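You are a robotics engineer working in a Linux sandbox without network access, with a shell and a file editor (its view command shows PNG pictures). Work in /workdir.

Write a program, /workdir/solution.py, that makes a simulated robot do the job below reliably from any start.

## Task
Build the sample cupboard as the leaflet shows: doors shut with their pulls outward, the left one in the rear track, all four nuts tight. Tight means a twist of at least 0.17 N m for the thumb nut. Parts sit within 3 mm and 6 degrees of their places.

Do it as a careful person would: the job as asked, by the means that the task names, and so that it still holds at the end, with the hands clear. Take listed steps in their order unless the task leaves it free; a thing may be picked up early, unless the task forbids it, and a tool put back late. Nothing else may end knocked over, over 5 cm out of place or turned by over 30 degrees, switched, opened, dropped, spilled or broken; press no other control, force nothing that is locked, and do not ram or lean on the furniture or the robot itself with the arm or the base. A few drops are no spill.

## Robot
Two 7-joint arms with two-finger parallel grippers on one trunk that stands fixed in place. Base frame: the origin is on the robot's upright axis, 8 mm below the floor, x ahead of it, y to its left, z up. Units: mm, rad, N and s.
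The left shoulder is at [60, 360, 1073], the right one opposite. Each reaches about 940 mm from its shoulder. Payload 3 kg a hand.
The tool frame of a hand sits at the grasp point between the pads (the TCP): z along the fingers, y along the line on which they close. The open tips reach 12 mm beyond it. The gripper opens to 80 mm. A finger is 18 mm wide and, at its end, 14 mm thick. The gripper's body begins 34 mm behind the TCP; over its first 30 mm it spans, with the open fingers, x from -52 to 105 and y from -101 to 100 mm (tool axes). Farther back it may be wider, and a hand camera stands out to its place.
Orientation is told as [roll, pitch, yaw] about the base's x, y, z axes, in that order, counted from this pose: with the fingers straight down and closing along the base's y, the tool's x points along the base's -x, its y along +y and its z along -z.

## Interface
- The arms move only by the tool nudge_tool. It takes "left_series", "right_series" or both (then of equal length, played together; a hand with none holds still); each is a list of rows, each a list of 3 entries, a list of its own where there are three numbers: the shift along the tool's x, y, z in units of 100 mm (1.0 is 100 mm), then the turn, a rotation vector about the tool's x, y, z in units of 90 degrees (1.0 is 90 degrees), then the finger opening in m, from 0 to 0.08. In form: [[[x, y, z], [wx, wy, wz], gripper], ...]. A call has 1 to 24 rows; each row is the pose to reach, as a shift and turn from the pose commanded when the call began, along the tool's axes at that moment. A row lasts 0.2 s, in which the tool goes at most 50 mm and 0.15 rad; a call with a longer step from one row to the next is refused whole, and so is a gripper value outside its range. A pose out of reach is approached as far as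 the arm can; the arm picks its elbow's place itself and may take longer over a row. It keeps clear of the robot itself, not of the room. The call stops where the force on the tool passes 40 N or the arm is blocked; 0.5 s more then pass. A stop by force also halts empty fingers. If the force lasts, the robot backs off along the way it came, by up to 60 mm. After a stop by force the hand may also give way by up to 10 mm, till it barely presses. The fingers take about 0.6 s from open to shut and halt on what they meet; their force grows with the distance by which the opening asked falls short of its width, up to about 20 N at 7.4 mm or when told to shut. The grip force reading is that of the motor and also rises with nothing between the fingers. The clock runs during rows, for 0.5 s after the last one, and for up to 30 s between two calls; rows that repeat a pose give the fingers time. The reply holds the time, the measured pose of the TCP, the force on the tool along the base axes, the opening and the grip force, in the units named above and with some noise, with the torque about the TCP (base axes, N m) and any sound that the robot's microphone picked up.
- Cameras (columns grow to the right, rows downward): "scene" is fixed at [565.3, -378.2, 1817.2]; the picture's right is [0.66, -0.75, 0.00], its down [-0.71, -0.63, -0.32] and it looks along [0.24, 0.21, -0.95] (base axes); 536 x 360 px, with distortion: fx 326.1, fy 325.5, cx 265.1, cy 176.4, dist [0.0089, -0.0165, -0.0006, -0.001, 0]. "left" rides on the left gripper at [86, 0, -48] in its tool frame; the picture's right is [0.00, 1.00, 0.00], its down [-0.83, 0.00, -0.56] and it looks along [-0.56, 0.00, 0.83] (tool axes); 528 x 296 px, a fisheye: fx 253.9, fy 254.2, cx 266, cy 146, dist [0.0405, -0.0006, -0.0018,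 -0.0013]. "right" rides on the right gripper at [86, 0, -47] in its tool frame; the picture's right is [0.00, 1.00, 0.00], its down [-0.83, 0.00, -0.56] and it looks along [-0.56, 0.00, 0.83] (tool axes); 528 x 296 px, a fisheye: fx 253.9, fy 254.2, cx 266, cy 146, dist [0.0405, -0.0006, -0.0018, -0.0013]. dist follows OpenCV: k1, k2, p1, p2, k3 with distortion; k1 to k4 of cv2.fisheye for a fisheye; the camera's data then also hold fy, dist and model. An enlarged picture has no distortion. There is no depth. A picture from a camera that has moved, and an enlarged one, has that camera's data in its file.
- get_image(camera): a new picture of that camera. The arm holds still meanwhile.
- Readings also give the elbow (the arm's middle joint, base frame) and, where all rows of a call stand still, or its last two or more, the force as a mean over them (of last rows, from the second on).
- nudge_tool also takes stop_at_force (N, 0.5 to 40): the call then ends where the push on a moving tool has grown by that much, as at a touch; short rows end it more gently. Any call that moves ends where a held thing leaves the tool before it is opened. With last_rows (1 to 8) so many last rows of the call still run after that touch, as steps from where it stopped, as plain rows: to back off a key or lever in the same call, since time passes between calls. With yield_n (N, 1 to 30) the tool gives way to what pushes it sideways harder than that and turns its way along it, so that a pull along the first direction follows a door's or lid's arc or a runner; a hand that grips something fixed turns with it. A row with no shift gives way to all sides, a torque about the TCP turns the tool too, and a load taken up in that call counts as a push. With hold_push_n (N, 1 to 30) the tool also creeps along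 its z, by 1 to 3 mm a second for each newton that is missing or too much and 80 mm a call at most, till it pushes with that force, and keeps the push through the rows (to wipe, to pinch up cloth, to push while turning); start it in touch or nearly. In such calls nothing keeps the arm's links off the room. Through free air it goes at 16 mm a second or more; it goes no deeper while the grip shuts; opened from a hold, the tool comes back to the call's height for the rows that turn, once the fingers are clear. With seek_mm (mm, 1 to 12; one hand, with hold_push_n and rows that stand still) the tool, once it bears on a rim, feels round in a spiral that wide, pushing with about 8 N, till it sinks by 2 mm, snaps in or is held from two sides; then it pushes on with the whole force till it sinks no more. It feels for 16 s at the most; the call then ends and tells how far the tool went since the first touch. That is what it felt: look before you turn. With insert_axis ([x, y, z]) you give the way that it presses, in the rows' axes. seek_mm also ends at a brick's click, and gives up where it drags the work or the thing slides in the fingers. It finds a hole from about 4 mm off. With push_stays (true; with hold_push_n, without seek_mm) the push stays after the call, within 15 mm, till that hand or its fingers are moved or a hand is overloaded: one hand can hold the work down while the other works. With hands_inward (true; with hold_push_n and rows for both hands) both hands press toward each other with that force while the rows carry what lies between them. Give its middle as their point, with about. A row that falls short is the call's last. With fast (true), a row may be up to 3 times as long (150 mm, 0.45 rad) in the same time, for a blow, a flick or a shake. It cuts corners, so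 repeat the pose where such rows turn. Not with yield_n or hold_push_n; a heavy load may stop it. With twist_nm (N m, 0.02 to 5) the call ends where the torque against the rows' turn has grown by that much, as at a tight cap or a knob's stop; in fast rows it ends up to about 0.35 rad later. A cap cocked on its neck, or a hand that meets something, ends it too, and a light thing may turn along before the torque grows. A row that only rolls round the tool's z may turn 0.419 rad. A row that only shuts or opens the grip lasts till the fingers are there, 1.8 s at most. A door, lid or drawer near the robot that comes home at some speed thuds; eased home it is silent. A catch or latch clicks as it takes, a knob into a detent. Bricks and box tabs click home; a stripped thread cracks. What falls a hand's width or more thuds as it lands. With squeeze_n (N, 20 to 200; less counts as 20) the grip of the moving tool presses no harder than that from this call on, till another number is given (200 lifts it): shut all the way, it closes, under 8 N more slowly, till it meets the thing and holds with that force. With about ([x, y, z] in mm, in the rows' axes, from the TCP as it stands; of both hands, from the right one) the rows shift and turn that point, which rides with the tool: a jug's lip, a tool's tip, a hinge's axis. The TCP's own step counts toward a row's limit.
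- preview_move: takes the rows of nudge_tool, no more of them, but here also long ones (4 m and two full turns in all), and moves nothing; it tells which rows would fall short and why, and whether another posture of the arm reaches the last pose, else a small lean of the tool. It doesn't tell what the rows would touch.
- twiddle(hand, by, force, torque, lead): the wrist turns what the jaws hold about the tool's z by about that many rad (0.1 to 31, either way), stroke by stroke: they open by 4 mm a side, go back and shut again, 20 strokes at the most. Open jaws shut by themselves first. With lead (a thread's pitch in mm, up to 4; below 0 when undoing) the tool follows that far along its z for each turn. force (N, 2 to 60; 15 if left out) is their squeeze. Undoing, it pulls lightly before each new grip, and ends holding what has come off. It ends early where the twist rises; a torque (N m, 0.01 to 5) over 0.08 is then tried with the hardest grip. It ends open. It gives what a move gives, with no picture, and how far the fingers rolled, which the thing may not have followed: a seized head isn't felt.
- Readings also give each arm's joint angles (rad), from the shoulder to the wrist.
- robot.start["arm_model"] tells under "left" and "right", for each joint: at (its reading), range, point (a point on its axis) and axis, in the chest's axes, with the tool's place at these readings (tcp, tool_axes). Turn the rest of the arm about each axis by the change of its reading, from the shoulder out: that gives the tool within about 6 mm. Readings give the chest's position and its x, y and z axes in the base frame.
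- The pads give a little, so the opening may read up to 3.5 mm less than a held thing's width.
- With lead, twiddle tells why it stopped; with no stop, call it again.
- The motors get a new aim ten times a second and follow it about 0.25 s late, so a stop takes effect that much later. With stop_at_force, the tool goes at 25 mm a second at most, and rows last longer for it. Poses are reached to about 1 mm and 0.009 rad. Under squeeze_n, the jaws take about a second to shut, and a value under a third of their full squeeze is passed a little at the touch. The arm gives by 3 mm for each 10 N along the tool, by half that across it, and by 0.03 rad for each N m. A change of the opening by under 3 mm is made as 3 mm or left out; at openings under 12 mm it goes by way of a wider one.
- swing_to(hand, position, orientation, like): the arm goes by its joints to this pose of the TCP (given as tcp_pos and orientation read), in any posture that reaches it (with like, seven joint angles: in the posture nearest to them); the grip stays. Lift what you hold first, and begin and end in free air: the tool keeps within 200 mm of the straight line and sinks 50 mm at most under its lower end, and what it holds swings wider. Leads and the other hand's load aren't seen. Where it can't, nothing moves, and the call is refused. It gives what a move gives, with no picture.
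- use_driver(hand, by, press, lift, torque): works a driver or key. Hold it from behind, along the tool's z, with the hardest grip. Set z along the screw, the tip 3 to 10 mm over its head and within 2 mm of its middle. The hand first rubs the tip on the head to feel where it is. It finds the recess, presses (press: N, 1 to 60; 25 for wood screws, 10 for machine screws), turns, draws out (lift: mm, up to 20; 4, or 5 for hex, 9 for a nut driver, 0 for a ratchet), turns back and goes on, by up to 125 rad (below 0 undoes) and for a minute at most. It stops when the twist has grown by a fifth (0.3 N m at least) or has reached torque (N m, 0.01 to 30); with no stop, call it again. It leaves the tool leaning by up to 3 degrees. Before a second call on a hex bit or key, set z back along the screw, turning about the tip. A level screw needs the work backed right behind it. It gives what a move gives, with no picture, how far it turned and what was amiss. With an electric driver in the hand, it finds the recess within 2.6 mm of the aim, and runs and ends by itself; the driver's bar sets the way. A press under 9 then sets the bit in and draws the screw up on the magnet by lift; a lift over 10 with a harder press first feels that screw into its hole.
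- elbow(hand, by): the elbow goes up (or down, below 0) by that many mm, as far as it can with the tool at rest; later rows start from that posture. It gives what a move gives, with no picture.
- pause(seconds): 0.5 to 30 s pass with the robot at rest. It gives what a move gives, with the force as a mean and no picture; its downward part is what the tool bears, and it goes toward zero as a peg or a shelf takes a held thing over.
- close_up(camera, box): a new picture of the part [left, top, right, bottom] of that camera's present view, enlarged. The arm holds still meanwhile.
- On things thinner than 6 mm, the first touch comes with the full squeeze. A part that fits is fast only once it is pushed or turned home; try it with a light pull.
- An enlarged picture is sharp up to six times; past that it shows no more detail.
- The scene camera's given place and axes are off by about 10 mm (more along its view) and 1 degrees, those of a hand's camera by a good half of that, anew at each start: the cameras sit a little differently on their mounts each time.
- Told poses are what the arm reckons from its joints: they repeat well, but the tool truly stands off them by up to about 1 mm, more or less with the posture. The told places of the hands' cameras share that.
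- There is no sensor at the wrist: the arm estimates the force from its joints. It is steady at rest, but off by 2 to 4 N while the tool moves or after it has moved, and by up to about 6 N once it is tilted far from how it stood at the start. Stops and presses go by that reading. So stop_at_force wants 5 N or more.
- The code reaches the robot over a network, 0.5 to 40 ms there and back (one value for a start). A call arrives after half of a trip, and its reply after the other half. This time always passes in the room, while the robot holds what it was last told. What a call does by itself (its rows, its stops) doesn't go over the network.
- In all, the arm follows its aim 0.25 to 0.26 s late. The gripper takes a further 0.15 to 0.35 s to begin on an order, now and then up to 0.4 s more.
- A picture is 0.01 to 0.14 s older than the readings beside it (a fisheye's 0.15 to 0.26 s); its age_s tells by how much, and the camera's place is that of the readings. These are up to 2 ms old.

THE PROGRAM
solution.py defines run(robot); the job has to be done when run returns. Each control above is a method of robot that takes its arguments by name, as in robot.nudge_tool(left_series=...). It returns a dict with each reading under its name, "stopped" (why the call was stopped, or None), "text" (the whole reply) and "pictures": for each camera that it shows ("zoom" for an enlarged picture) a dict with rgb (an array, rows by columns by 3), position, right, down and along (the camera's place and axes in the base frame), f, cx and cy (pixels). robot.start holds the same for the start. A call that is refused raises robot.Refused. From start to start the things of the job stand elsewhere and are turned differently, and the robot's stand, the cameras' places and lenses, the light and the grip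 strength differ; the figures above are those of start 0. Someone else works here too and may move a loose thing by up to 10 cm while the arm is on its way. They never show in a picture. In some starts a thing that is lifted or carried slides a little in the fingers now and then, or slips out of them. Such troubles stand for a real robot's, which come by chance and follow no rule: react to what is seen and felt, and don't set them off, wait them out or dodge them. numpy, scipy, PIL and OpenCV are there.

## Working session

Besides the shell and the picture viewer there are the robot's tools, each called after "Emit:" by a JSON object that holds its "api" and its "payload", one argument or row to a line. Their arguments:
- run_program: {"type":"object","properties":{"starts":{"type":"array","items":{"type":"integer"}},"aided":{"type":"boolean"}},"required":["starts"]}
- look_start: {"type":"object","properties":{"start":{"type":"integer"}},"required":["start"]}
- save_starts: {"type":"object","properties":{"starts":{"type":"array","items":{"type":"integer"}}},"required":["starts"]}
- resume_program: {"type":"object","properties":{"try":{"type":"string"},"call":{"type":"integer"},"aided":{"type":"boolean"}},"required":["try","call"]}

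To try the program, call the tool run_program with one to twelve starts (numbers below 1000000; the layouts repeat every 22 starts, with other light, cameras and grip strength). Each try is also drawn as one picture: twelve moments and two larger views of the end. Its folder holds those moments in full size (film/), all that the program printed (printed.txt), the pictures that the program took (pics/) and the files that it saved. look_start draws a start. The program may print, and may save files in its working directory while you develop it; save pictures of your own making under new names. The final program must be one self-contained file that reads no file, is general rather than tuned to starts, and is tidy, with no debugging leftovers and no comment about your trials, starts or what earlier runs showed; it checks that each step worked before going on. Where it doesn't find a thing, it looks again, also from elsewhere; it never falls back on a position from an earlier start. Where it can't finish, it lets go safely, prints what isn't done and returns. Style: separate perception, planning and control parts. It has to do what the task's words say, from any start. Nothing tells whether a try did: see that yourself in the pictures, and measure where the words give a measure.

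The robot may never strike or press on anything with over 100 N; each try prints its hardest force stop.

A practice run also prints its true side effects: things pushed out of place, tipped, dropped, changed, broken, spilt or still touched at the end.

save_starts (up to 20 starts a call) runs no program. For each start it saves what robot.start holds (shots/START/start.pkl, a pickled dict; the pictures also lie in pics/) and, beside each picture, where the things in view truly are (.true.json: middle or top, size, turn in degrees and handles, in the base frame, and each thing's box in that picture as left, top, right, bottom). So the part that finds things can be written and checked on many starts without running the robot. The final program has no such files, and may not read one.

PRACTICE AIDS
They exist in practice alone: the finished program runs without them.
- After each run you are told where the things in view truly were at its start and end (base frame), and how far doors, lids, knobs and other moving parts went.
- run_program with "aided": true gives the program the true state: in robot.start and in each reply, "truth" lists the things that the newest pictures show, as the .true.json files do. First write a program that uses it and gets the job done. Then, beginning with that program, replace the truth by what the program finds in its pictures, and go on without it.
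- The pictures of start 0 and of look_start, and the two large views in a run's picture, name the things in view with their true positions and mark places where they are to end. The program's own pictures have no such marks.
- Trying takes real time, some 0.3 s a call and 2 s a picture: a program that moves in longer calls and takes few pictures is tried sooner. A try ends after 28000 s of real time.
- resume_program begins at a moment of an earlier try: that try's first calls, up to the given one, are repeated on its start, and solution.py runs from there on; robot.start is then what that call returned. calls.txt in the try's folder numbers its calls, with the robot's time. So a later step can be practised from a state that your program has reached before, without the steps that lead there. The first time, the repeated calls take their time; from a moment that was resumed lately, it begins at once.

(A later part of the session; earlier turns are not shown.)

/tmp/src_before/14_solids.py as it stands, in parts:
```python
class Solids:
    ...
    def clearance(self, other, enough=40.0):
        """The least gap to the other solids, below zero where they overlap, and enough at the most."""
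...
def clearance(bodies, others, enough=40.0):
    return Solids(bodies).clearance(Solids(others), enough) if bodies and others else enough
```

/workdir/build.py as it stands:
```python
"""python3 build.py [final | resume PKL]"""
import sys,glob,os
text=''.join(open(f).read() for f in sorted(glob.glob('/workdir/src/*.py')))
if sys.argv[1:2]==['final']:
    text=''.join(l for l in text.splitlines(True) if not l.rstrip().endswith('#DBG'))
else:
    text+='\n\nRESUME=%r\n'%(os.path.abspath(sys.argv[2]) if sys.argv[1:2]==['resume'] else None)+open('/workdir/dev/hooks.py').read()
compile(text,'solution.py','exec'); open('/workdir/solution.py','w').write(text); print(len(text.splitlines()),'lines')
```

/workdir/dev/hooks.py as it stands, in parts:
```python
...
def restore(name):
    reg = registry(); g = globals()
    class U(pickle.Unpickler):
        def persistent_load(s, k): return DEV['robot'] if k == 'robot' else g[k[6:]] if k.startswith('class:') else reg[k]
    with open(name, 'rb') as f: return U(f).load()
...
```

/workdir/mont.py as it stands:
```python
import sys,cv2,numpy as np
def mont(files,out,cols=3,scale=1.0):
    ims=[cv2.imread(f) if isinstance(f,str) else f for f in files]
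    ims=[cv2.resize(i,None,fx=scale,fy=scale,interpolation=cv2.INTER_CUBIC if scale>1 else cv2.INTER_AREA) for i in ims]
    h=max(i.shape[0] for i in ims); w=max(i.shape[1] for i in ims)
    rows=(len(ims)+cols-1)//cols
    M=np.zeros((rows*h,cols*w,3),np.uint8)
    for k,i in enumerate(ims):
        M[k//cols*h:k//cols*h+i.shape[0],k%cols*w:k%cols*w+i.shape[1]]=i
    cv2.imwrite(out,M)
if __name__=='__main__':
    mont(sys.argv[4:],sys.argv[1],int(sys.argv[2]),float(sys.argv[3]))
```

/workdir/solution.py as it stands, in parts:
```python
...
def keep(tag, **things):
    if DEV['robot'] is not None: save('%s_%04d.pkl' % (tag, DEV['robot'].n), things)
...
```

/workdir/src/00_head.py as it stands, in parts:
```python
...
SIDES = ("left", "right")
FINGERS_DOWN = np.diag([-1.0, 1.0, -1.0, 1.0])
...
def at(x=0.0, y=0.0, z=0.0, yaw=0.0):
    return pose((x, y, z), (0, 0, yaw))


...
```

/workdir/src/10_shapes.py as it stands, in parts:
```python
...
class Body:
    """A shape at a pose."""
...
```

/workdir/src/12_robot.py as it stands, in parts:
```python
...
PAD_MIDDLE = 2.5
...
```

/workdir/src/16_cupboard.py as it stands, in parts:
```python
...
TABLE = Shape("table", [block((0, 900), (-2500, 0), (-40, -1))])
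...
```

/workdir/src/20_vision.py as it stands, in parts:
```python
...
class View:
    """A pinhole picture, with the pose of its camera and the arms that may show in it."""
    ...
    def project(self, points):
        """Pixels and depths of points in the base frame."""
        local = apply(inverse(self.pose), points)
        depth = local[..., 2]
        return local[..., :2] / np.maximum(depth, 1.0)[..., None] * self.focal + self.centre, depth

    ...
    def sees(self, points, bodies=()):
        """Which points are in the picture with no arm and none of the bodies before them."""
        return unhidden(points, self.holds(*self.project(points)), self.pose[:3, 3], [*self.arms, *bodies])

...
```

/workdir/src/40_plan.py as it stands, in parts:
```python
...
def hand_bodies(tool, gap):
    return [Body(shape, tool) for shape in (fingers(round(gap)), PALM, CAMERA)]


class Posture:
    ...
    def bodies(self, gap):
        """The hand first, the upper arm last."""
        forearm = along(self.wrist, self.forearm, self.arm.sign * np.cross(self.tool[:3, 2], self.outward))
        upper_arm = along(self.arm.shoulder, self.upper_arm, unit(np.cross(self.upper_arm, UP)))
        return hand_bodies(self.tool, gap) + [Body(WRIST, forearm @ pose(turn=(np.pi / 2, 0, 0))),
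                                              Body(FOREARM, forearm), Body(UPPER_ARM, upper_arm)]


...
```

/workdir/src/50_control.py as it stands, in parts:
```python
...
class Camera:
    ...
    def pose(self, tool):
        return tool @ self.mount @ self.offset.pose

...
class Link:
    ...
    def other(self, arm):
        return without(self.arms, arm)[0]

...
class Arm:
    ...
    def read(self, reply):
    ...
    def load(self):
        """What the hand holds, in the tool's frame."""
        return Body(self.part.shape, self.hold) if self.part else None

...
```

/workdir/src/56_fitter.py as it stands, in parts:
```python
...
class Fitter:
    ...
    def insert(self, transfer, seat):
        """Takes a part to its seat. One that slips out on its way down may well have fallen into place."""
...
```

```bash
cd /workdir && cat src/20_vision.py; cat src/14_solids.py; cat dev/surveys.sh dev/resurvey.py
```

```text
# ======================================================================
# Perception: fitting the shapes' edges to pictures
# ======================================================================

DIRECTIONS = 8      # edges are sorted into so many directions
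NARROWING = ((6, (2.5, 2.5, 1.8, 1.3, 1.0)), (4, (1.2, 0.9, 0.7, 0.6, 0.6)))    # pixels: reach, widths


def camera_pose(picture):
    axes = np.array([picture["right"], picture["down"], picture["along"]]).T
    return pose(picture["position"], Rotation.from_matrix(axes).as_rotvec())


def unhidden(points, seen, eye, bodies, margin=0.8):
    """Narrows seen down to the points that none of the bodies hides from eye."""
    for body in bodies:
        into, left = inverse(body.pose), np.flatnonzero(seen)
        seen[left] = ~body.shape.hides(apply(into, points[left]), apply(into, eye), margin)
    return seen


@dataclass(eq=False)
class Offset:
    """How a camera truly stands against the pose that is told for it."""
    pose: np.ndarray


class View:
    """A pinhole picture, with the pose of its camera and the arms that may show in it."""

    def __init__(self, picture, offset, arms=()):
        self.offset = offset
        self.arms = list(arms)
        self.told = camera_pose(picture)
        self.focal = picture["f"]
        self.centre = np.array([picture["cx"], picture["cy"]]) - 0.3
        self.image = cv2.GaussianBlur(np.asarray(picture["rgb"], np.float32), (0, 0), 0.6)
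        self.size = np.array(self.image.shape[1::-1])
        self.noise = max(0.35, float(np.median(np.linalg.norm(
            self.image[::3, 2:] - self.image[::3, :-2], axis=2))) / 2)

    @property
    def pose(self):
        return self.told @ self.offset.pose

    def project(self, points):
        """Pixels and depths of points in the base frame."""
        local = apply(inverse(self.pose), points)
        depth = local[..., 2]
        return local[..., :2] / np.maximum(depth, 1.0)[..., None] * self.focal + self.centre, depth

    def holds(self, pixels, depth):
        return (depth > 10) & ((pixels > 3) & (pixels < self.size - 4)).all(-1)

    def sees(self, points, bodies=()):
        """Which points are in the picture with no arm and none of the bodies before them."""
        return unhidden(points, self.holds(*self.project(points)), self.pose[:3, 3], [*self.arms, *bodies])

    def sample(self, pixels):
        """The colours at an array of pixels."""
        if not len(pixels):
            return np.zeros(np.shape(pixels)[:-1] + (3,))
        grid = np.asarray(pixels, np.float32).reshape(len(pixels), -1, 2)
        colours = cv2.remap(self.image, grid, None, cv2.INTER_CUBIC, borderMode=cv2.BORDER_REPLICATE)
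        return colours.reshape(np.shape(pixels)[:-1] + (3,))

    def colours(self, points, bodies=()):
        """The colours of those points that are in sight."""
        return self.sample(self.project(points[self.sees(points, bodies)])[0])

    def on_plane(self, pixels, height):
        """Where the pixels' rays meet a level plane."""
        camera = self.pose
        rays = np.c_[(pixels - self.centre) / self.focal, np.ones(len(pixels))] @ camera[:3, :3].T
        return camera[:2, 3] + rays[:, :2] * (camera[2, 3] - height) / np.maximum(-rays[:, 2:], 0.01)

    @cached_property
    def edges(self):
        """The picture's edge pixels and the angles of their normals."""
        dx, dy = cv2.Sobel(self.image, cv2.CV_32F, 1, 0), cv2.Sobel(self.image, cv2.CV_32F, 0, 1)
        xx, yy, xy = (dx * dx).sum(2), (dy * dy).sum(2), (dx * dy).sum(2)
        angle = 0.5 * np.arctan2(cv2.blur(2 * xy, (3, 3)), cv2.blur(xx - yy, (3, 3)))
        size, limit = np.sqrt(xx + yy), 8 * (1.5 + 2.5 * self.noise)
        rows, columns = np.nonzero(cv2.Canny(np.int16(size * np.cos(angle)), np.int16(size * np.sin(angle)),
                                             limit, 1.8 * limit, L2gradient=True))
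        return np.c_[columns, rows], angle[rows, columns]

    @cached_property
    def edge_distances(self):
        return distance_maps(*self.edges, self.size)


def distance_maps(cells, angles, size):
    """For each direction, every cell's distance to the next edge whose normal points that way."""
    maps = np.ones((DIRECTIONS, size[1], size[0]), np.uint8)
    for k, layer in enumerate(maps):
        columns, rows = cells[np.abs(wrap(angles - k * np.pi / DIRECTIONS, np.pi)) < 0.36].T
        layer[rows, columns] = 0
    return np.array([cv2.distanceTransform(layer, cv2.DIST_L2, 3).clip(0, 60) for layer in maps], np.float16)


def direction_of(normals):
    return np.round(np.arctan2(normals[:, 1], normals[:, 0]) * DIRECTIONS / np.pi).astype(int) % DIRECTIONS


class Outline:
    """The edge points of a body that a view should show."""

    def __init__(self, body, view, others=(), spacing=4.0):
        self.view = view
        eye = apply(inverse(body.pose), view.pose[:3, 3])
        local, tangents, numbers = body.shape.edges_from(eye)
        points = apply(body.pose, local)
        pixels, depth = view.project(points)
        run = view.project(apply(body.pose, local + tangents))[0] - pixels
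        stride = np.linalg.norm(run, axis=1)
        keep = np.diff(np.floor(np.cumsum(stride.clip(0, spacing)) / spacing), prepend=-1) > 0
        keep &= view.holds(pixels, depth) & (stride * depth > 0.15 * view.focal)
        keep = np.flatnonzero(keep)
        keep = keep[~body.shape.hides(local[keep], eye, -0.1)]
        keep = keep[view.sees(points[keep], others)]
        keep = keep[~self._crowded(pixels[keep], unit(run[keep]), numbers[keep], spacing)]
        self.points, self.pixels, self.numbers = points[keep], pixels[keep], numbers[keep]
        self.tangents = unit(run[keep])
        self.normals = self.tangents[:, ::-1] * (1, -1)
        self.scale = view.focal / depth[keep]
        self.roughness = body.shape.roughness * self.scale
        self.count = np.bincount(self.numbers)[self.numbers]

    def __len__(self):
        return len(self.points)

    @staticmethod
    def _crowded(pixels, tangents, numbers, spacing):
        """Points whose edge runs too close beside another one to be told from it."""
        crowded = np.zeros(len(pixels), bool)
        if len(pixels):
            a, b = cKDTree(pixels).query_pairs(spacing, output_type="ndarray").T
            gap = np.abs(((pixels[a] - pixels[b]) * tangents[a, ::-1] * (1, -1)).sum(1))
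            clash = (numbers[a] != numbers[b]) & (np.abs((tangents[a] * tangents[b]).sum(1)) > 0.95)
            clash &= (gap > 0.7) & (gap < 2.0)
            crowded[np.where(numbers[a] > numbers[b], a, b)[clash]] = True
        return crowded

    def motion(self, frame):
        """Pixel shift of each point for a small step of the body along and about frame's axes."""
        camera = self.view.pose
        slope = (self.pixels - self.view.centre) / self.view.focal
        per_mm = (camera[:3, :2].T - slope[:, :, None] * camera[:3, 2]) * self.scale[:, None, None]
        per_mm = per_mm @ frame[:3, :3]
        return np.concatenate([per_mm, np.cross(apply(inverse(frame), self.points)[:, None], per_mm)], axis=2)

    def find_edges(self, reach):
        """Looks across each point for the nearest contrasts: sets offsets and strengths."""
        across = np.arange(-reach - 1, reach + 1.1, 0.5)
        line = self.pixels[:, None] + across[:, None] * self.normals[:, None]
        profile = sum(self.view.sample(line + k * self.tangents[:, None]) for k in (-1.3, 0, 1.3)) / 3
        slope = np.linalg.norm(profile[:, 2:] - profile[:, :-2], axis=2)
        before, here, after = slope[:, :-2], slope[:, 1:-1], slope[:, 2:]
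        peaks = np.where((here > before) & (here >= after), here, 0)
        place = across[2:-2] + 0.25 * (after - before) / np.maximum(2 * here - before - after, 1e-6)
        best = np.argsort(-peaks, axis=1)[:, :4]
        peaks = np.take_along_axis(peaks, best, 1)
        self.offsets = np.where(peaks > 0, np.take_along_axis(place, best, 1), 0)
        self.strengths = peaks ** 2 / (peaks ** 2 + (1.2 + 2.5 * self.view.noise) ** 2)
        self.strengths *= np.sqrt(np.minimum(1, 3 * peaks / (peaks[:, :1] + 1e-6)))
        self.variance = 0.3 ** 2 + self.count * (0.15 ** 2 + (0.8 * self.roughness) ** 2) / 2

    def matches(self, shift, width):
        """With the points moved by shift pixels: the offsets to aim at and how sure each is."""
        width = np.hypot(width, self.roughness)[:, None]
        fits = self.strengths * np.exp(-0.5 * ((self.offsets - shift[:, None]) / width) ** 2)
        sharp = fits ** 3
        return (sharp * self.offsets).sum(1) / (sharp.sum(1) + 1e-30), fits.max(1)


@dataclass
class Fit:
    """A measured pose, and the share of the expected edges that was found there."""
    pose: np.ndarray
    score: float = 0.0


def solve_matches(outlines, slopes, sigma, done, widths):
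    """The step of the unknowns that lays the outlines on their edges.

    slopes tell how the unknowns move each point across its edge; sigma is their
    spread before the measurement, and done the step that was taken already.
    """
    step = np.zeros(len(sigma))
    for width in widths:
        matrix, pull = np.diag(sigma ** -2.0), -done / sigma ** 2
        for outline, slope in zip(outlines, slopes):
            aim, sure = outline.matches(slope @ step, width)
            weighted = slope.T * (sure / (sure + 0.15) / outline.variance)
            matrix, pull = matrix + weighted @ slope, pull + weighted @ aim
        step = np.linalg.solve(matrix, pull)
    return step


def measured_outlines(body, views, others, reach):
    outlines = [Outline(body, view, others) for view in views]
    outlines = [outline for outline in outlines if len(outline)]
    for outline in outlines:
        outline.find_edges(reach)
    return outlines


def across(outline, frame):
    return np.einsum("nk,nkj->nj", outline.normals, outline.motion(frame))


def share_found(outlines, shifts):
    """The share of the outlines that lies on edges; a few short ones don't count in full."""
    found = sum((o.matches(shift, 0.9)[1] * o.count ** -0.5).sum() for o, shift in zip(outlines, shifts))
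    return float(found / max(10.0, sum((o.count ** -0.5).sum() for o in outlines)))


def refine(body, views, sigma, pivot, others, done):
    """Lays a body that the step done brings within a few pixels of its place exactly on the edges."""
    fixed = inverse(pivot) @ body.pose
    for reach, widths in NARROWING:
        frame = stepped(pivot, done)
        outlines = measured_outlines(Body(body.shape, frame @ fixed), views, others, reach)
        slopes = [across(outline, frame) for outline in outlines]
        step = solve_matches(outlines, slopes, sigma, done, widths)
        done = step_between(pivot, stepped(frame, step))
    return Fit(stepped(pivot, done) @ fixed, share_found(outlines, [slope @ step for slope in slopes]))


def likely_steps(body, views, sigma, pivot, others, count):
    """Steps within about 2.5 sigma that bring the body's outline near edges of its direction."""
    random = np.random.default_rng(0)
    outlines = [outline for outline in (Outline(body, view, others, 6.0) for view in views) if len(outline)]
    if not outlines:
        return []
    tables = []
    for outline in outlines:
        chance = outline.count ** -0.5
        chosen = random.choice(len(outline), min(len(outline), 240 // len(outlines)), False, chance / chance.sum())
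        tables.append((outline.view, outline.pixels[chosen], outline.motion(pivot)[chosen],
                       direction_of(outline.normals[chosen])))
    motion = np.concatenate([table[2] for table in tables]).reshape(-1, 6)
    metric = 2 * motion.T @ motion / len(motion)

    def rate(steps, width):
        total = 0
        for view, pixels, slope, directions in tables:
            moved = pixels[:, :, None] + slope @ steps.T + 0.5
            x, y = (moved[:, k].clip(0, view.size[k] - 1).astype(int) for k in (0, 1))
            total += (1 / (1 + (np.float32(view.edge_distances[directions[:, None], y, x]) / width) ** 2)).sum(0)
        return 2 * total / len(motion) - 0.004 * ((steps / sigma) ** 2).sum(1)

    def distinct(steps, rates, apart, number):
        kept = []
        while len(kept) < number and rates.max() > -np.inf:
            kept.append(steps[rates.argmax()])
            change = steps - kept[-1]
            rates = np.where(((change @ metric) * change).sum(1) < apart ** 2, -np.inf, rates)
        return np.array(kept)

    width = max(2.0, np.sqrt(np.diag(metric) @ sigma ** 2) / 5)
    steps = np.vstack([np.zeros(6), random.normal(size=(3000, 6)) * sigma * random.uniform(0.2, 1.4, (3000, 1))])
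    for number in (24, 16, 10, 6):
        steps = distinct(steps, rate(steps, width), 1.5 * width, number)
        root = np.linalg.cholesky(np.linalg.inv(np.diag(sigma ** -2.0) * 4 + metric * 2 / width ** 2))
        steps = np.vstack([steps, np.repeat(steps, 70, 0) + random.normal(size=(70 * len(steps), 6)) @ root.T])
        width = max(1.3, width / 1.8)
    return distinct(steps, rate(steps, width), 4.0, count)


def locate(body, views, sigma, others=(), pivot=None):
    """Measures the pose of a body that is known to about sigma, along and about pivot's axes."""
    pivot = body.pose if pivot is None else pivot
    sigma, others = np.array(sigma, float), without(others, body)
    fits = [refine(body, views, sigma, pivot, others, step)
            for step in likely_steps(body, views, sigma, pivot, others, 3)]
    return max(fits, key=lambda fit: fit.score, default=Fit(body.pose))


def relocate(body, views, sigma, others, pivot=None):
    """As locate, for a body that now and then is a few times farther off."""
    near, far = (locate(body, views, np.multiply(sigma, factor), others, pivot) for factor in (1, 3))
    return far if far.score > near.score + 0.04 else near


def adjust(sightings, freedom, others=()):
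    """Moves bodies and camera offsets together till all outlines lie on their edges.

    sightings are (body, views); freedom gives the sigma of each body or offset that may move.
    """
    sigma = np.concatenate(list(freedom.values()), dtype=float)
    done = np.zeros(len(sigma))
    for reach, widths in NARROWING:
        outlines, slopes = [], []
        for body, views in sightings:
            for outline in measured_outlines(body, views, without(others, body), reach):
                effects = {body: across(outline, body.pose), outline.view.offset: -across(outline, outline.view.pose)}
                outlines.append(outline)
                slopes.append(np.hstack([effects.get(thing, 0 * effects[body]) for thing in freedom]))
        step = solve_matches(outlines, slopes, sigma, done, widths)
        done = done + step
        for thing, part in zip(freedom, step.reshape(-1, 6)):
            thing.pose = stepped(thing.pose, part)
    return share_found(outlines, [slope @ step for slope in slopes])


def reconcile(sightings, freedom, others=()):
    """As adjust, for cameras that may be many pixels off: each view is first searched alone."""
    sigma = np.concatenate(list(freedom.values()), dtype=float)
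    equations = []
    for body, views in sightings:
        for view in views:
            fit = locate(body, [view], (7, 7, 7, 0.012, 0.012, 0.02), others)
            outline = Outline(body, view, without(others, body))
            if fit.score > 0.4 and len(outline):
                effects = {body: outline.motion(body.pose), view.offset: -outline.motion(view.pose)}
                slope = np.dstack([effects.get(thing, 0 * effects[body]) for thing in freedom])
                aim = view.project(apply(fit.pose @ inverse(body.pose), outline.points))[0] - outline.pixels
                equations.append((slope.reshape(-1, len(sigma)), aim.ravel()))
    step = np.zeros(len(sigma))
    for _ in range(8):
        matrix, pull = np.diag(sigma ** -2.0), np.zeros(len(sigma))
        for slope, aim in equations:
            weight = 6 / (len(aim) + ((slope @ step - aim) ** 2).sum())
            matrix, pull = matrix + weight * slope.T @ slope, pull + weight * slope.T @ aim
        step = np.linalg.solve(matrix, pull)
    for thing, part in zip(freedom, step.reshape(-1, 6)):
        thing.pose = stepped(thing.pose, part)
    return adjust(sightings, freedom, others)


class Solids:
    """The solids of some bodies as rounded boxes, for measuring clearances."""

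    def __init__(self, bodies):
        self.centres = np.concatenate([apply(b.pose, b.shape.solids.mean(1)) for b in bodies])
        self.axes = np.concatenate([np.broadcast_to(b.pose[:3, :3].T, (len(b.shape.solids), 3, 3)) for b in bodies])
        self.radii = np.concatenate([b.shape.rounding for b in bodies])
        sizes = np.concatenate([b.shape.solids[:, 1] - b.shape.solids[:, 0] for b in bodies])
        self.halves = sizes / 2 - self.radii[:, None]
        self.reach = (np.abs(self.axes) * self.halves[:, :, None]).sum(1) + self.radii[:, None]

    def nearest(self, chosen, points):
        """The point of each chosen box that is nearest to a point."""
        axes, centres, halves = self.axes[chosen], self.centres[chosen], self.halves[chosen]
        local = np.einsum("nij,nj->ni", axes, points - centres).clip(-halves, halves)
        return centres + np.einsum("nij,ni->nj", axes, local)

    def clearance(self, other, enough=40.0):
        """The least gap to the other solids, below zero where they overlap, and enough at the most."""
        apart = np.abs(self.centres[:, None] - other.centres) - self.reach[:, None] - other.reach
        mine, theirs = np.nonzero((apart < enough).all(2))
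        if not len(mine):
            return enough
        there = other.centres[theirs]
        for _ in range(3):
            here = self.nearest(mine, there)
            there = other.nearest(theirs, here)
        crossed = np.cross(self.axes[mine][:, :, None], other.axes[theirs][:, None]).reshape(-1, 9, 3)
        ways = np.concatenate([self.axes[mine], other.axes[theirs], crossed, (there - here)[:, None]], axis=1)
        ways = unit(ways + 1e-6 * UP)
        gaps = np.abs(np.einsum("nkj,nj->nk", ways, other.centres[theirs] - self.centres[mine]))
        for solids, chosen in ((self, mine), (other, theirs)):
            gaps -= (np.abs(ways @ solids.axes[chosen].transpose(0, 2, 1)) * solids.halves[chosen][:, None]).sum(2)
            gaps -= solids.radii[chosen][:, None]
        return min(enough, gaps.max(1).min())


def clearance(bodies, others, enough=40.0):
    return Solids(bodies).clearance(Solids(others), enough) if bodies and others else enough


cd /workdir; rm -f /tmp/nut?_*; R=$(cd runs; ls -d $@)
python3 dev/resurvey.py $(echo "$R" | awk 'NR%2') > /tmp/o1 2>&1 & python3 dev/resurvey.py $(echo "$R" | awk 'NR%2==0') > /tmp/o2 2>&1; wait; sort /tmp/o1 /tmp/o2
exec(open('/workdir/dev/vis.py').read())
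def survey_views(run):
    d='/workdir/runs/'+run; job=restore(sorted(glob.glob(d+'/start_*.pkl')+glob.glob(d+'/job_*.pkl'),key=lambda f:f[-8:])[0])['job']; mend(job); L=load(d)
    looks={}
    for n,kw,r in L[1:]:
        if not isinstance(r,dict): continue
        for a in job.arms: a.read(r)
        if n=='close_up':
            a=job.arms[SIDES.index(kw['camera'])]; p=dict(r['pictures']['zoom']); p['file']=d+'/v/'+p['file'].split('/')[-1]; p['rgb']=cv2.imread(p['file'])[:,:,::-1]
            looks.setdefault(a.side,[]).append(View(p,a.camera.offset,hand_bodies(a.tool,a.gap)[:2]+job.arms[0].link.other(a).bodies()[:6]))
        elif len(looks)==2 and n!='pause': break
    return job,list(looks.values()),L[0][2].get('truth')
def true_body(t): sh=NAMES[t['name']]; return Body(sh,at(*t['centre'],yaw=np.radians(t['yaw']))@at(*-sh.middle))
if len(sys.argv)>1:
    for run in sys.argv[1:]:
        job,looks,truth=survey_views(run); tiles=[v for vs in looks for v in vs[:-1]]; C={}
        def dbg(*a): C.setdefault(a[1],[]).append((np.array(a[2][1:].split()[:2],float),a[3]))
        sc=Scene(job.scene.base); sc.table=job.scene.table; ok=take_stock(sc,tiles,[v[-1] for v in looks]); out=[]
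        for k,c in C.items():
            i=int(np.argmax([s for _,s in c]))
            if k=='thumb nut': out.append('nuts %s'%[int(100*s) for _,s in c[3:5]]); continue
            near=[np.linalg.norm(p-c[i][0])<12 for p,_ in c]
            out.append('%s#%d %d/%d'%(k[:2],near.index(True),100*c[i][1],100*max([s for (p,s),n in zip(c,near) if not n],default=0)))
        for j,(p,score) in enumerate(C['thumb nut'][3:5]):
            b=Body(NUT,at(*p,sc.table)); v=best_views(b,tiles)[0]; x,y=np.int32(v.project(b.middle)[0])
            im=cv2.resize(cv2.getRectSubPix(np.uint8(v.image.clip(0,255))[:,:,::-1],(70,70),(int(x),int(y))),(120,120)); cv2.putText(im,'%s %d'%(run[-3:],100*score),(2,12),0,0.45,(0,0,255)); cv2.imwrite('/tmp/nut%d_%s.png'%(j,run[-3:]),im)
        print(run[-3:],ok,truth and max(check([sc.base]+sc.loose,truth)),*out,len(sc.fixtures),'corner %.0f %.0f %.1f'%(*sc.corner[:2,3],np.degrees(yaw_of(sc.corner))),flush=True)
```

```bash
cd /workdir && python3 build.py final && wc -l solution.py && grep -c "dbg\|keep(" solution.py; grep -n "dbg\|keep(" solution.py | head; nproc; cat dev/vis.py | head -30
```

```text
2480 lines
2480 solution.py
0
2
import os
os.environ['OMP_NUM_THREADS']=os.environ['OPENBLAS_NUM_THREADS']='1'
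import glob
RESUME=None
for f in sorted(glob.glob('/workdir/src/*.py'))+['/workdir/dev/hooks.py']: exec(compile(open(f).read(),f,'exec'))
```

Emit:
{"api": "run_program", "payload": {
  "starts": [154,156]
}}

```text
start 154: the program ran to its end; ended at 1932 s after 1341 calls; force stops 0; side effects: none; picture: runs/025_start154/film.png
truly, at the start (base frame, mm): cupboard base middle [741.0, -80.0, 832.0], turned 90.0 degrees; corner post middle [648.0, -310.0, 825.0], turned -84.0 degrees; corner post middle [708.0, -303.0, 825.0], turned -84.0 degrees; corner post middle [767.0, -297.0, 825.0], turned -84.0 degrees; corner post middle [827.0, -290.0, 825.0], turned -84.0 degrees; back panel middle [886.0, 240.0, 821.0], turned -94.0 degrees; side panel middle [751.0, 169.0, 821.0], turned -94.0 degrees; sliding door middle [766.0, 310.0, 820.0], turned -94.0 degrees; side panel middle [813.0, 165.0, 821.0], turned -94.0 degrees; sliding door middle [828.0, 306.0, 820.0], turned -94.0 degrees; divider panel middle [698.0, 223.0, 791.0], turned -94.0 degrees; lipped shelf middle [905.0, -84.0, 760.0], turned -96.0 degrees; cupboard top middle [792.0, -472.0, 781.0], turned 179.0 degrees; thumb nut middle [612.0, 65.0, 756.0], turned 121.0 degrees; thumb nut middle [632.0, -10.0, 756.0], turned -81.0 degrees; thumb nut middle [606.0, -98.0, 756.0], turned -122.0 degrees
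truly, at the end (base frame, mm): cupboard base middle [629.0, -59.0, 832.0], turned 86.0 degrees; corner post middle [583.0, 78.0, 829.0], turned -5.0 degrees; corner post middle [676.0, -198.0, 829.0], turned -93.0 degrees; corner post middle [693.0, 72.0, 829.0], turned 88.0 degrees; corner post middle [566.0, -191.0, 829.0], turned -3.0 degrees; back panel middle [574.0, -56.0, 828.0], turned -94.0 degrees; side panel middle [637.0, 69.0, 828.0], turned -3.0 degrees; sliding door middle [675.0, -119.0, 829.0], turned 87.0 degrees; side panel middle [622.0, -188.0, 828.0], turned 176.0 degrees; sliding door middle [694.0, -6.0, 829.0], turned -94.0 degrees; divider panel middle [630.0, -60.0, 798.0], turned -3.0 degrees; lipped shelf middle [628.0, -61.0, 844.0], turned -94.0 degrees; cupboard top middle [629.0, -59.0, 913.0], turned 86.0 degrees; thumb nut middle [676.0, -197.0, 912.0], turned 44.0 degrees; thumb nut middle [693.0, 72.0, 912.0], turned -161.0 degrees; thumb nut middle [583.0, 79.0, 912.0], turned -98.0 degrees
The cupboard is built.

start 156: the program ran to its end; ended at 1859 s after 1288 calls; force stops 0; side effects: none; picture: runs/025_start156/film.png
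truly, at the start (base frame, mm): cupboard base middle [714.0, 8.0, 832.0], turned -94.0 degrees; corner post middle [666.0, -248.0, 824.0], turned -80.0 degrees; corner post middle [725.0, -237.0, 824.0], turned -80.0 degrees; corner post middle [784.0, -227.0, 824.0], turned -80.0 degrees; corner post middle [843.0, -216.0, 824.0], turned -80.0 degrees; back panel middle [878.0, 344.0, 821.0], turned -79.0 degrees; side panel middle [766.0, 241.0, 821.0], turned -79.0 degrees; sliding door middle [745.0, 381.0, 819.0], turned -79.0 degrees; side panel middle [827.0, 253.0, 821.0], turned -79.0 degrees; sliding door middle [806.0, 393.0, 819.0], turned -79.0 degrees; divider panel middle [702.0, 279.0, 790.0], turned -79.0 degrees; lipped shelf middle [858.0, 9.0, 759.0], turned -94.0 degrees; cupboard top middle [699.0, -389.0, 780.0], turned -177.0 degrees; thumb nut middle [600.0, 205.0, 755.0], turned 133.0 degrees; thumb nut middle [590.0, 114.0, 755.0], turned 12.0 degrees; thumb nut middle [568.0, -104.0, 755.0], turned -163.0 degrees
truly, at the end (base frame, mm): cupboard base middle [618.0, -11.0, 832.0], turned -95.0 degrees; corner post middle [661.0, -151.0, 828.0], turned -95.0 degrees; corner post middle [684.0, 118.0, 828.0], turned 85.0 degrees; corner post middle [574.0, 128.0, 828.0], turned -6.0 degrees; corner post middle [551.0, -141.0, 828.0], turned -5.0 degrees; back panel middle [673.0, -16.0, 828.0], turned -95.0 degrees; side panel middle [607.0, -140.0, 828.0], turned 175.0 degrees; sliding door middle [574.0, 49.0, 828.0], turned -95.0 degrees; side panel middle [629.0, 117.0, 828.0], turned -5.0 degrees; sliding door middle [552.0, -62.0, 828.0], turned 85.0 degrees; divider panel middle [617.0, -11.0, 797.0], turned 175.0 degrees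; lipped shelf middle [619.0, -13.0, 844.0], turned 85.0 degrees; cupboard top middle [618.0, -11.0, 912.0], turned -95.0 degrees; thumb nut middle [661.0, -150.0, 911.0], turned 64.0 degrees; thumb nut middle [574.0, 128.0, 911.0], turned -14.0 degrees; thumb nut middle [551.0, -141.0, 911.0], turned 173.0 degrees
The cupboard is built.
```

```bash
cd /workdir && python3 build.py >/dev/null; cat dev/mont.py; cat dev/log.py; dev/d 024_start152 "TROUBLE|SLIP|found|==.*nut|aside" | head -20; ls shots/0 shots/0/pics; python3 -c "
import sys; sys.path.insert(0,'dev')
from mont import mont
import cv2,numpy as np
ims=[cv2.resize(cv2.imread('shots/%d/pics/000_scene.png'%k),(268,180)) for k in range(20)]
cv2.imwrite('/tmp/m.png',np.vstack([np.hstack(ims[i:i+5]) for i in range(0,20,5)]))"
```

```text
"""dev only: record every call, and load a record again"""
import pickle, glob, cv2, time, copy, os, numpy as np
class Logged:
    def __init__(s, robot):
        s._r=robot; s.Refused=robot.Refused; s.start=robot.start; s._f=open('log.pkl','wb'); s.n=0; s.clock=0; s.truth=None
        os.makedirs('v',exist_ok=True); s._put('start',{},robot.start)
    def _put(s,name,kw,r):
        if isinstance(r,dict):
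            r=dict(r); r['pictures']={c:{k:v for k,v in p.items() if k!='rgb'} for c,p in r.get('pictures',{}).items()}
        pickle.dump((name,kw,r),s._f); s._f.flush()
    def __getattr__(s,name):
        if name.startswith('_'): raise AttributeError(name)
        f=getattr(s._r,name)
        def g(**kw):
            s.n+=1
            try: r=f(**kw)
            except s.Refused as e:
                s._put(name,kw,str(e)); raise
            s.clock=r.get('clock',s.clock)
            for c,p in r.get('pictures',{}).items():
                p['file']=os.path.abspath('v/%04d_%s.png'%(s.n,c)); cv2.imwrite(p['file'],np.asarray(p['rgb'],np.uint8)[:,:,::-1])
            if r.get('truth'): s.truth=r['truth']
            s._put(name,kw,r); return r
        return g
def load(d):
    out=[]
    with open(d+'/log.pkl','rb') as f:
        while True:
            try: out.append(pickle.load(f))
            except Exception: break
    return out
78 aside (572.1 186.2 737.3|0.000 -0.000 y0.00) (539.5 -212.2 737.3|0.000 0.000 y46.56)
90 SLIP (571.8 185.5 830.5|-0.001 -0.003 y0.13) (571.6 185.3 738.4|-0.000 -0.000 y0.00) stopped in row 5 (right hand): the held thing left the tool; the commanded pose is
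90 TROUBLE the thumb nut slipped out of the fingers advance>make_room>put_aside>take>rise>move>follow><genexpr>>_drive
94 aside (571.6 185.3 738.4|-0.000 -0.000 y0.00) (539.5 -212.2 737.3|0.000 0.000 y46.56)
98 TROUBLE the thumb nut isn't where it was advance>make_room>put_aside>take>grasp>measure
108 found thumb nut (571.6 185.3 738.4|-0.000 -0.000 y0.00) (551.5 176.9 737.3|-0.000 -0.000 y-0.00)
108 aside (551.5 176.9 737.3|-0.000 -0.000 y-0.00) (539.5 -212.2 737.3|0.000 0.000 y1.56)
118 TROUBLE the thumb nut isn't where it was advance>make_room>put_aside>take>grasp>measure
140 found thumb nut (551.5 176.9 737.3|-0.000 -0.000 y-0.00) (562.5 182.3 737.3|-0.000 -0.000 y-0.00)
140 aside (562.5 182.3 737.3|-0.000 -0.000 y-0.00) (539.5 -212.2 737.3|0.000 0.000 y1.56)
152 TROUBLE the thumb nut isn't where it was advance>make_room>put_aside>take>grasp>measure
173 found thumb nut (562.5 182.3 737.3|-0.000 -0.000 y-0.00) (620.5 -105.0 737.3|0.000 -0.000 y-0.00)
173 aside (570.1 8.4 737.3|0.000 -0.000 y-0.00) (539.5 -212.2 737.3|0.000 0.000 y1.56)
195 aside (571.5 -41.7 737.2|-0.000 -0.000 y-0.00) (779.5 -215.1 737.3|0.000 0.000 y91.56)
212 aside (579.7 79.9 737.3|0.000 -0.000 y0.00) (597.1 -412.9 737.3|0.000 0.000 y1.56)
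814 == rear left nut
956 == front left nut
1115 aside (596.1 -410.5 738.1|-0.003 0.000 y1.56) (597.1 -412.7 737.3|0.000 0.000 y1.99)
1135 == front right nut
1283 TROUBLE no arm can bring the rear right nut to its place advance>fill>plan
shots/0:
pics
start.pkl

shots/0/pics:
000_left.json
000_left.png
000_left.true.json
000_right.json
000_right.png
000_right.true.json
000_scene.json
000_scene.png
000_scene.true.jsoncat: dev/mont.py: No such file or directory
```

View /tmp/m.png

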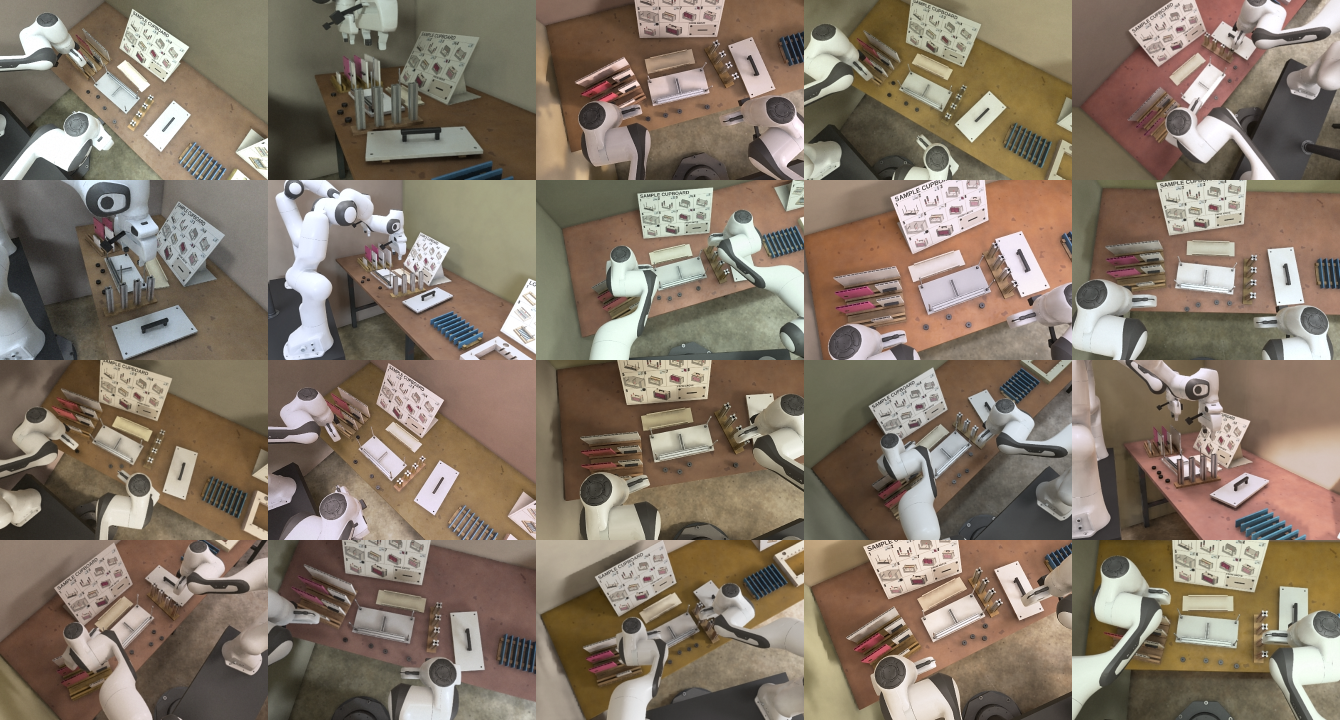

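```bash
cd /workdir && cat > dev/nutviews.py <<'E'
exec(open('/workdir/dev/vis.py').read())
def views_of(run,a,b,job=None):
    d='/workdir/runs/'+run; job=job or restore(sorted(glob.glob(d+'/job_*.pkl'),key=lambda f:f[-8:])[0])['job']; L=load(d); out=[]
    for n,kw,r in L[1:]:
        if not isinstance(r,dict): continue
        for arm in job.arms: arm.part=None; arm.read(r)
        if n=='close_up':
            p=dict(r['pictures']['zoom']); k=int(p['file'].split('/')[-1][:4])
            if a<=k<=b:
                arm=job.arms[SIDES.index(kw['camera'])]; p['file']=d+'/v/'+p['file'].split('/')[-1]; p['rgb']=cv2.imread(p['file'])[:,:,::-1]
                v=View(p,arm.camera.offset,hand_bodies(arm.tool,arm.gap)[:2]+arm.link.other(arm).bodies()[:6]); v.n=k; v.truth=r.get('truth'); v.side=arm.side; out.append(v)
    return job,out
def crop(v,p,mm=40,size=200):
    px,dep=v.project(np.array(p,float)); w=int(2*mm*v.focal/dep)
    return cv2.resize(cv2.getRectSubPix(np.uint8(v.image.clip(0,255))[:,:,::-1],(w,w),tuple(map(float,px))),(size,size),interpolation=cv2.INTER_CUBIC)
E
cat > /tmp/t.py <<'E'
exec(open('/workdir/dev/nutviews.py').read())
job,V=views_of('024_start152',90,175)
P=np.array([498,178,749.]); ims=[]
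for v in V:
    s=v.sees(P[None])[0]
    print(v.n,v.side,v.size,round(v.focal),v.pose[:3,3].round(),s,[ (t['centre'],t.get('tilt'),t['yaw'],t['size']) for t in v.truth or [] if t['name']=='thumb nut' and t['centre'][0]<520])
    if s: ims.append(crop(v,P))
cv2.imwrite('/tmp/m.png',np.vstack([np.hstack((ims+[0*ims[0]]*6)[:6]),cv2.resize(np.uint8(V[1].image)[:,:,::-1],(1200,600))]))
E
python3 /tmp/t.py | cut -c1-200 | head -40
```

```text
98 right [528 528] 873 [495. 149. 912.] False []
108 left [528 528] 249 [463.  75. 953.] True []
118 right [528 528] 622 [523.  95. 852.] True []
132 left [528 528] 228 [630.  46. 953.] True []
140 left [528 528] 254 [684. 254. 952.] True []
152 right [528 528] 695 [505. 120. 852.] False []
166 left [528 528] 226 [640.  52. 952.] True []
173 left [528 528] 254 [695. 259. 953.] True []
```

View /tmp/m.png

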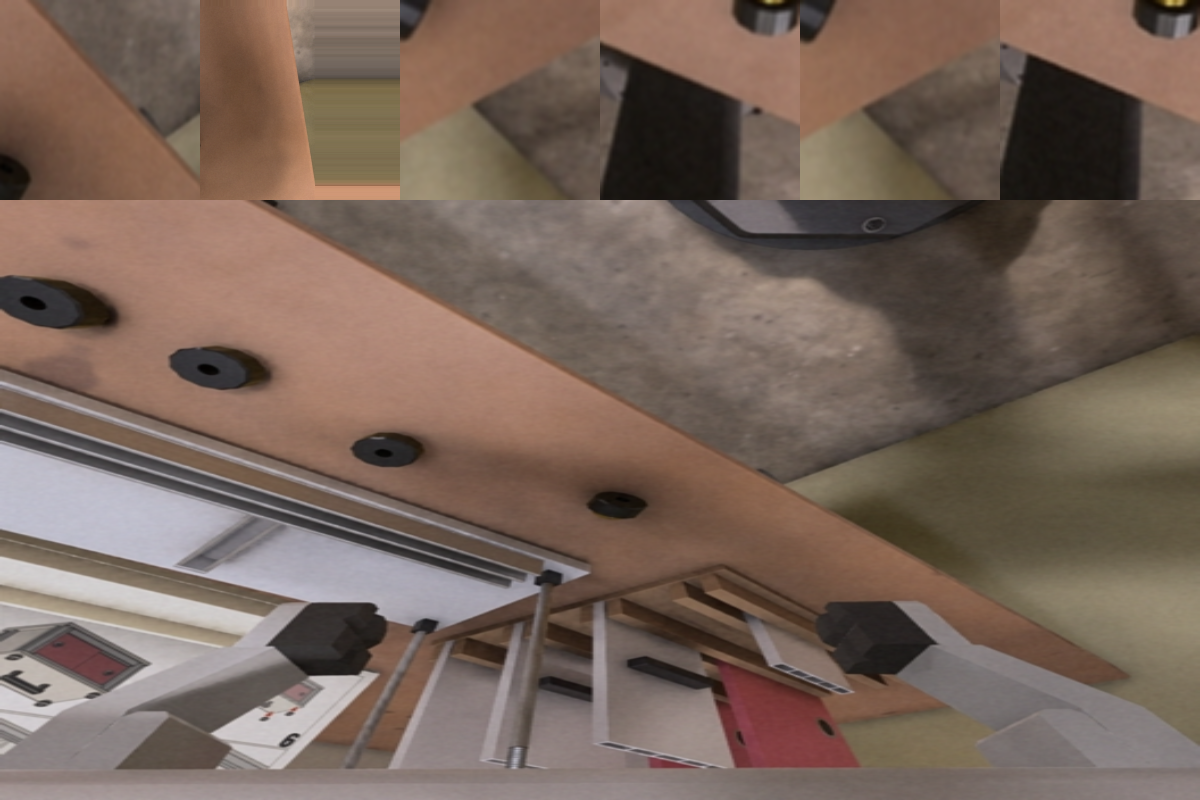

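```bash
cd /workdir && cat > /tmp/t.py <<'E'
exec(open('/workdir/dev/nutviews.py').read())
job,V=views_of('024_start152',80,175)
print([v.n for v in V]); print([t for t in V[2].truth if t['name']=='thumb nut'][-1])
for v in V[1:4]: print([ (t['centre'],t.get('tilt'),t['yaw']) for t in v.truth or [] if t['name']=='thumb nut' and t['centre'][1]>120])
ims=[cv2.resize(np.uint8(v.image.clip(0,255))[:,:,::-1],(400,400)) for v in V if v.n<90 or v.n in (98,118,152,140,132)]
cv2.imwrite('/tmp/m.png',np.vstack([np.hstack(ims[:3]),np.hstack(ims[3:6])]))
E
python3 /tmp/t.py | cut -c1-300 | head -40
```

```text
[84, 98, 108, 118, 132, 140, 152, 166, 173]
{'name': 'thumb nut', 'centre': [571.0, -43.0, 745.0], 'size': [25.0, 25.0, 16.0], 'yaw': -1.0, 'tilt': 0, 'foot_top_z': [737.0, 753.0]}
[([554.0, 178.0, 749.0], 90, -67.0)]
[([554.0, 178.0, 749.0], 90, -67.0)]
[([554.0, 178.0, 749.0], 90, -67.0)]
```

View /tmp/m.png

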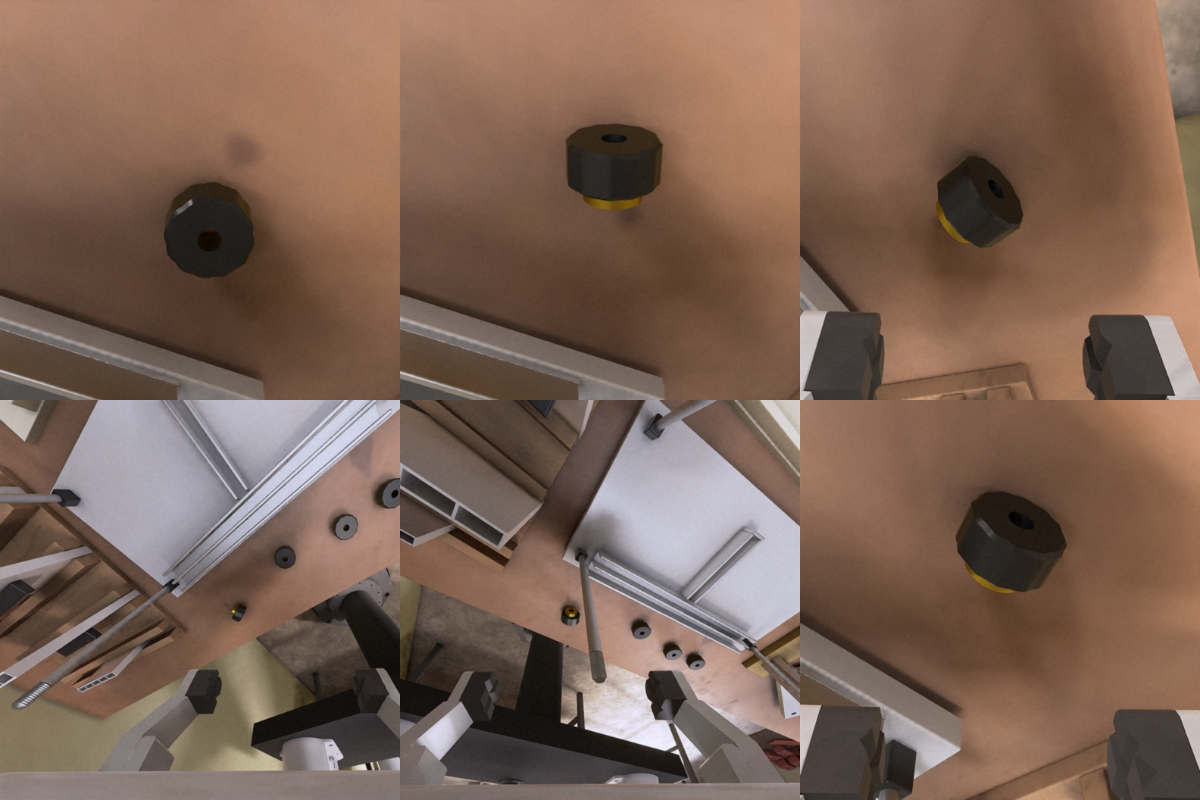

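```bash
cd /workdir && sed -n 1,45p src/12_robot.py; cat > /tmp/t.py <<'E'
exec(open('/workdir/dev/vis.py').read())
T=[Body(TABLE,at(-400,400,0))]
for level in (8,9.5,11.5,13.5,16,20):
    print(level,[(t,round(clearance(hand_bodies(at(z=level)@pose(turn=(0,t,0))@FINGERS_DOWN@at(z=-PAD_MIDDLE),42),T)-1,1)) for t in (-1.0,-0.9,-0.8,-0.7,-0.6,-0.5,-0.4,-0.3,0,0.3,0.4,0.5,0.6,0.7,0.8,0.9,1.0)])
E
python3 /tmp/t.py | sed 's/np.float64//g;s/[()]//g'
```

```text
# ======================================================================
# The robot's shapes
# ======================================================================

FINGER_TIP = 10.0       # how far the pads reach beyond the TCP
PAD_MIDDLE = 2.5
PAD_REAR = -5.3
WRIST_TO_TCP = 207.0
WRIST_OFFSET = 88.0
ELBOW_OFFSET = 82.5
UPPER_ARM_LENGTH = 316.0
FOREARM_LENGTH = 384.0
ELBOW_SIZE = 128.0      # the elbow's middle keeps at least so far from a wall

PALM = Shape("palm", [block(48, 203, (-66, -33.5)), block(64, 203, (-105, -60)), block((-53, 0), 90, (-100, -44))],
             rods=[(0, 0, 48, -WRIST_TO_TCP - 95, -70)])
CAMERA = Shape("camera", [block((20, 106), 64, (-95, -33.5))], rods=[(45, 45 * s, 24, -150, -100) for s in SIGNS])
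# Seen from the wrist, the elbow lies towards -z and the other arm towards +y.
WRIST = Shape("wrist", rods=[(0, 0, 52, -135, 65)])
FOREARM = Shape("forearm", rods=[(0, 90, 42, -270, 40), (0, 45, 52, -330, -130), (0, 0, 62, -FOREARM_LENGTH - 60, -150)])
UPPER_ARM = Shape("upper arm", rods=[(0, 0, 90, 0, UPPER_ARM_LENGTH + 90)])


@cache
def fingers(gap):
    return Shape("fingers", [block(width, (s * (gap / 2 + inner), s * (gap / 2 + outer)), z) for s in SIGNS
                             for width, inner, outer, z in ((18, 0, 14, (PAD_REAR, FINGER_TIP)),
                                                            (20, 7, 21, (-14, -5)), (22, 7, 27, (-34, -14)))])


@cache
def finger_marks(gap):
    """The edges of the fingertips that the hand's own camera sees clearly."""
    lines = [((9, 1, FINGER_TIP), (9, 13, FINGER_TIP)), ((9, 9.1, PAD_REAR), (9, 9.1, 9)),
             ((9, 14, PAD_REAR), (9, 14, 8)), ((-9, 0, PAD_REAR), (-9, 7, PAD_REAR)),
             ((9, 0, PAD_REAR), (9, 8, PAD_REAR))]
    return Shape("finger marks", [block(1, 1, (-60, -59))],
                 lines=[[(x, s * (gap / 2 + y), z) for x, y, z in line] for s in SIGNS for line in lines])


class Chain:
    """An arm's joints, from the model that the robot tells."""

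    def __init__(self, model, chest, tool):
        self.zero, self.tool = np.array(model["at"]), tool
8 [-1.0, -61.7, -0.9, -52.7, -0.8, -43.0, -0.7, -32.8, -0.6, -22.1, -0.5, -11.2, -0.4, -2.4, -0.3, -1.8, 0, 0.5, 0.3, -1.8, 0.4, -2.4, 0.5, -2.9, 0.6, -3.3, 0.7, -3.5, 0.8, -3.7, 0.9, -4.6, 1.0, -11.5]
9.5 [-1.0, -60.2, -0.9, -51.2, -0.8, -41.5, -0.7, -31.3, -0.6, -20.6, -0.5, -9.7, -0.4, -0.9, -0.3, -0.3, 0, 2.0, 0.3, -0.3, 0.4, -0.9, 0.5, -1.4, 0.6, -1.8, 0.7, -2.0, 0.8, -2.2, 0.9, -3.1, 1.0, -10.0]
11.5 [-1.0, -58.2, -0.9, -49.2, -0.8, -39.5, -0.7, -29.3, -0.6, -18.6, -0.5, -7.7, -0.4, 1.1, -0.3, 1.7, 0, 4.0, 0.3, 1.7, 0.4, 1.1, 0.5, 0.6, 0.6, 0.2, 0.7, -0.0, 0.8, -0.2, 0.9, -1.1, 1.0, -8.0]
13.5 [-1.0, -56.2, -0.9, -47.2, -0.8, -37.5, -0.7, -27.3, -0.6, -16.6, -0.5, -5.7, -0.4, 3.1, -0.3, 3.7, 0, 6.0, 0.3, 3.7, 0.4, 3.1, 0.5, 2.6, 0.6, 2.2, 0.7, 2.0, 0.8, 1.8, 0.9, 0.9, 1.0, -6.0]
16 [-1.0, -53.7, -0.9, -44.7, -0.8, -35.0, -0.7, -24.8, -0.6, -14.1, -0.5, -3.2, -0.4, 5.6, -0.3, 6.2, 0, 8.5, 0.3, 6.2, 0.4, 5.6, 0.5, 5.1, 0.6, 4.7, 0.7, 4.5, 0.8, 4.3, 0.9, 3.4, 1.0, -3.5]
20 [-1.0, -49.7, -0.9, -40.7, -0.8, -31.0, -0.7, -20.8, -0.6, -10.1, -0.5, 0.8, -0.4, 9.6, -0.3, 10.2, 0, 12.5, 0.3, 10.2, 0.4, 9.6, 0.5, 9.1, 0.6, 8.7, 0.7, 8.5, 0.8, 8.3, 0.9, 7.4, 1.0, 0.5]
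```

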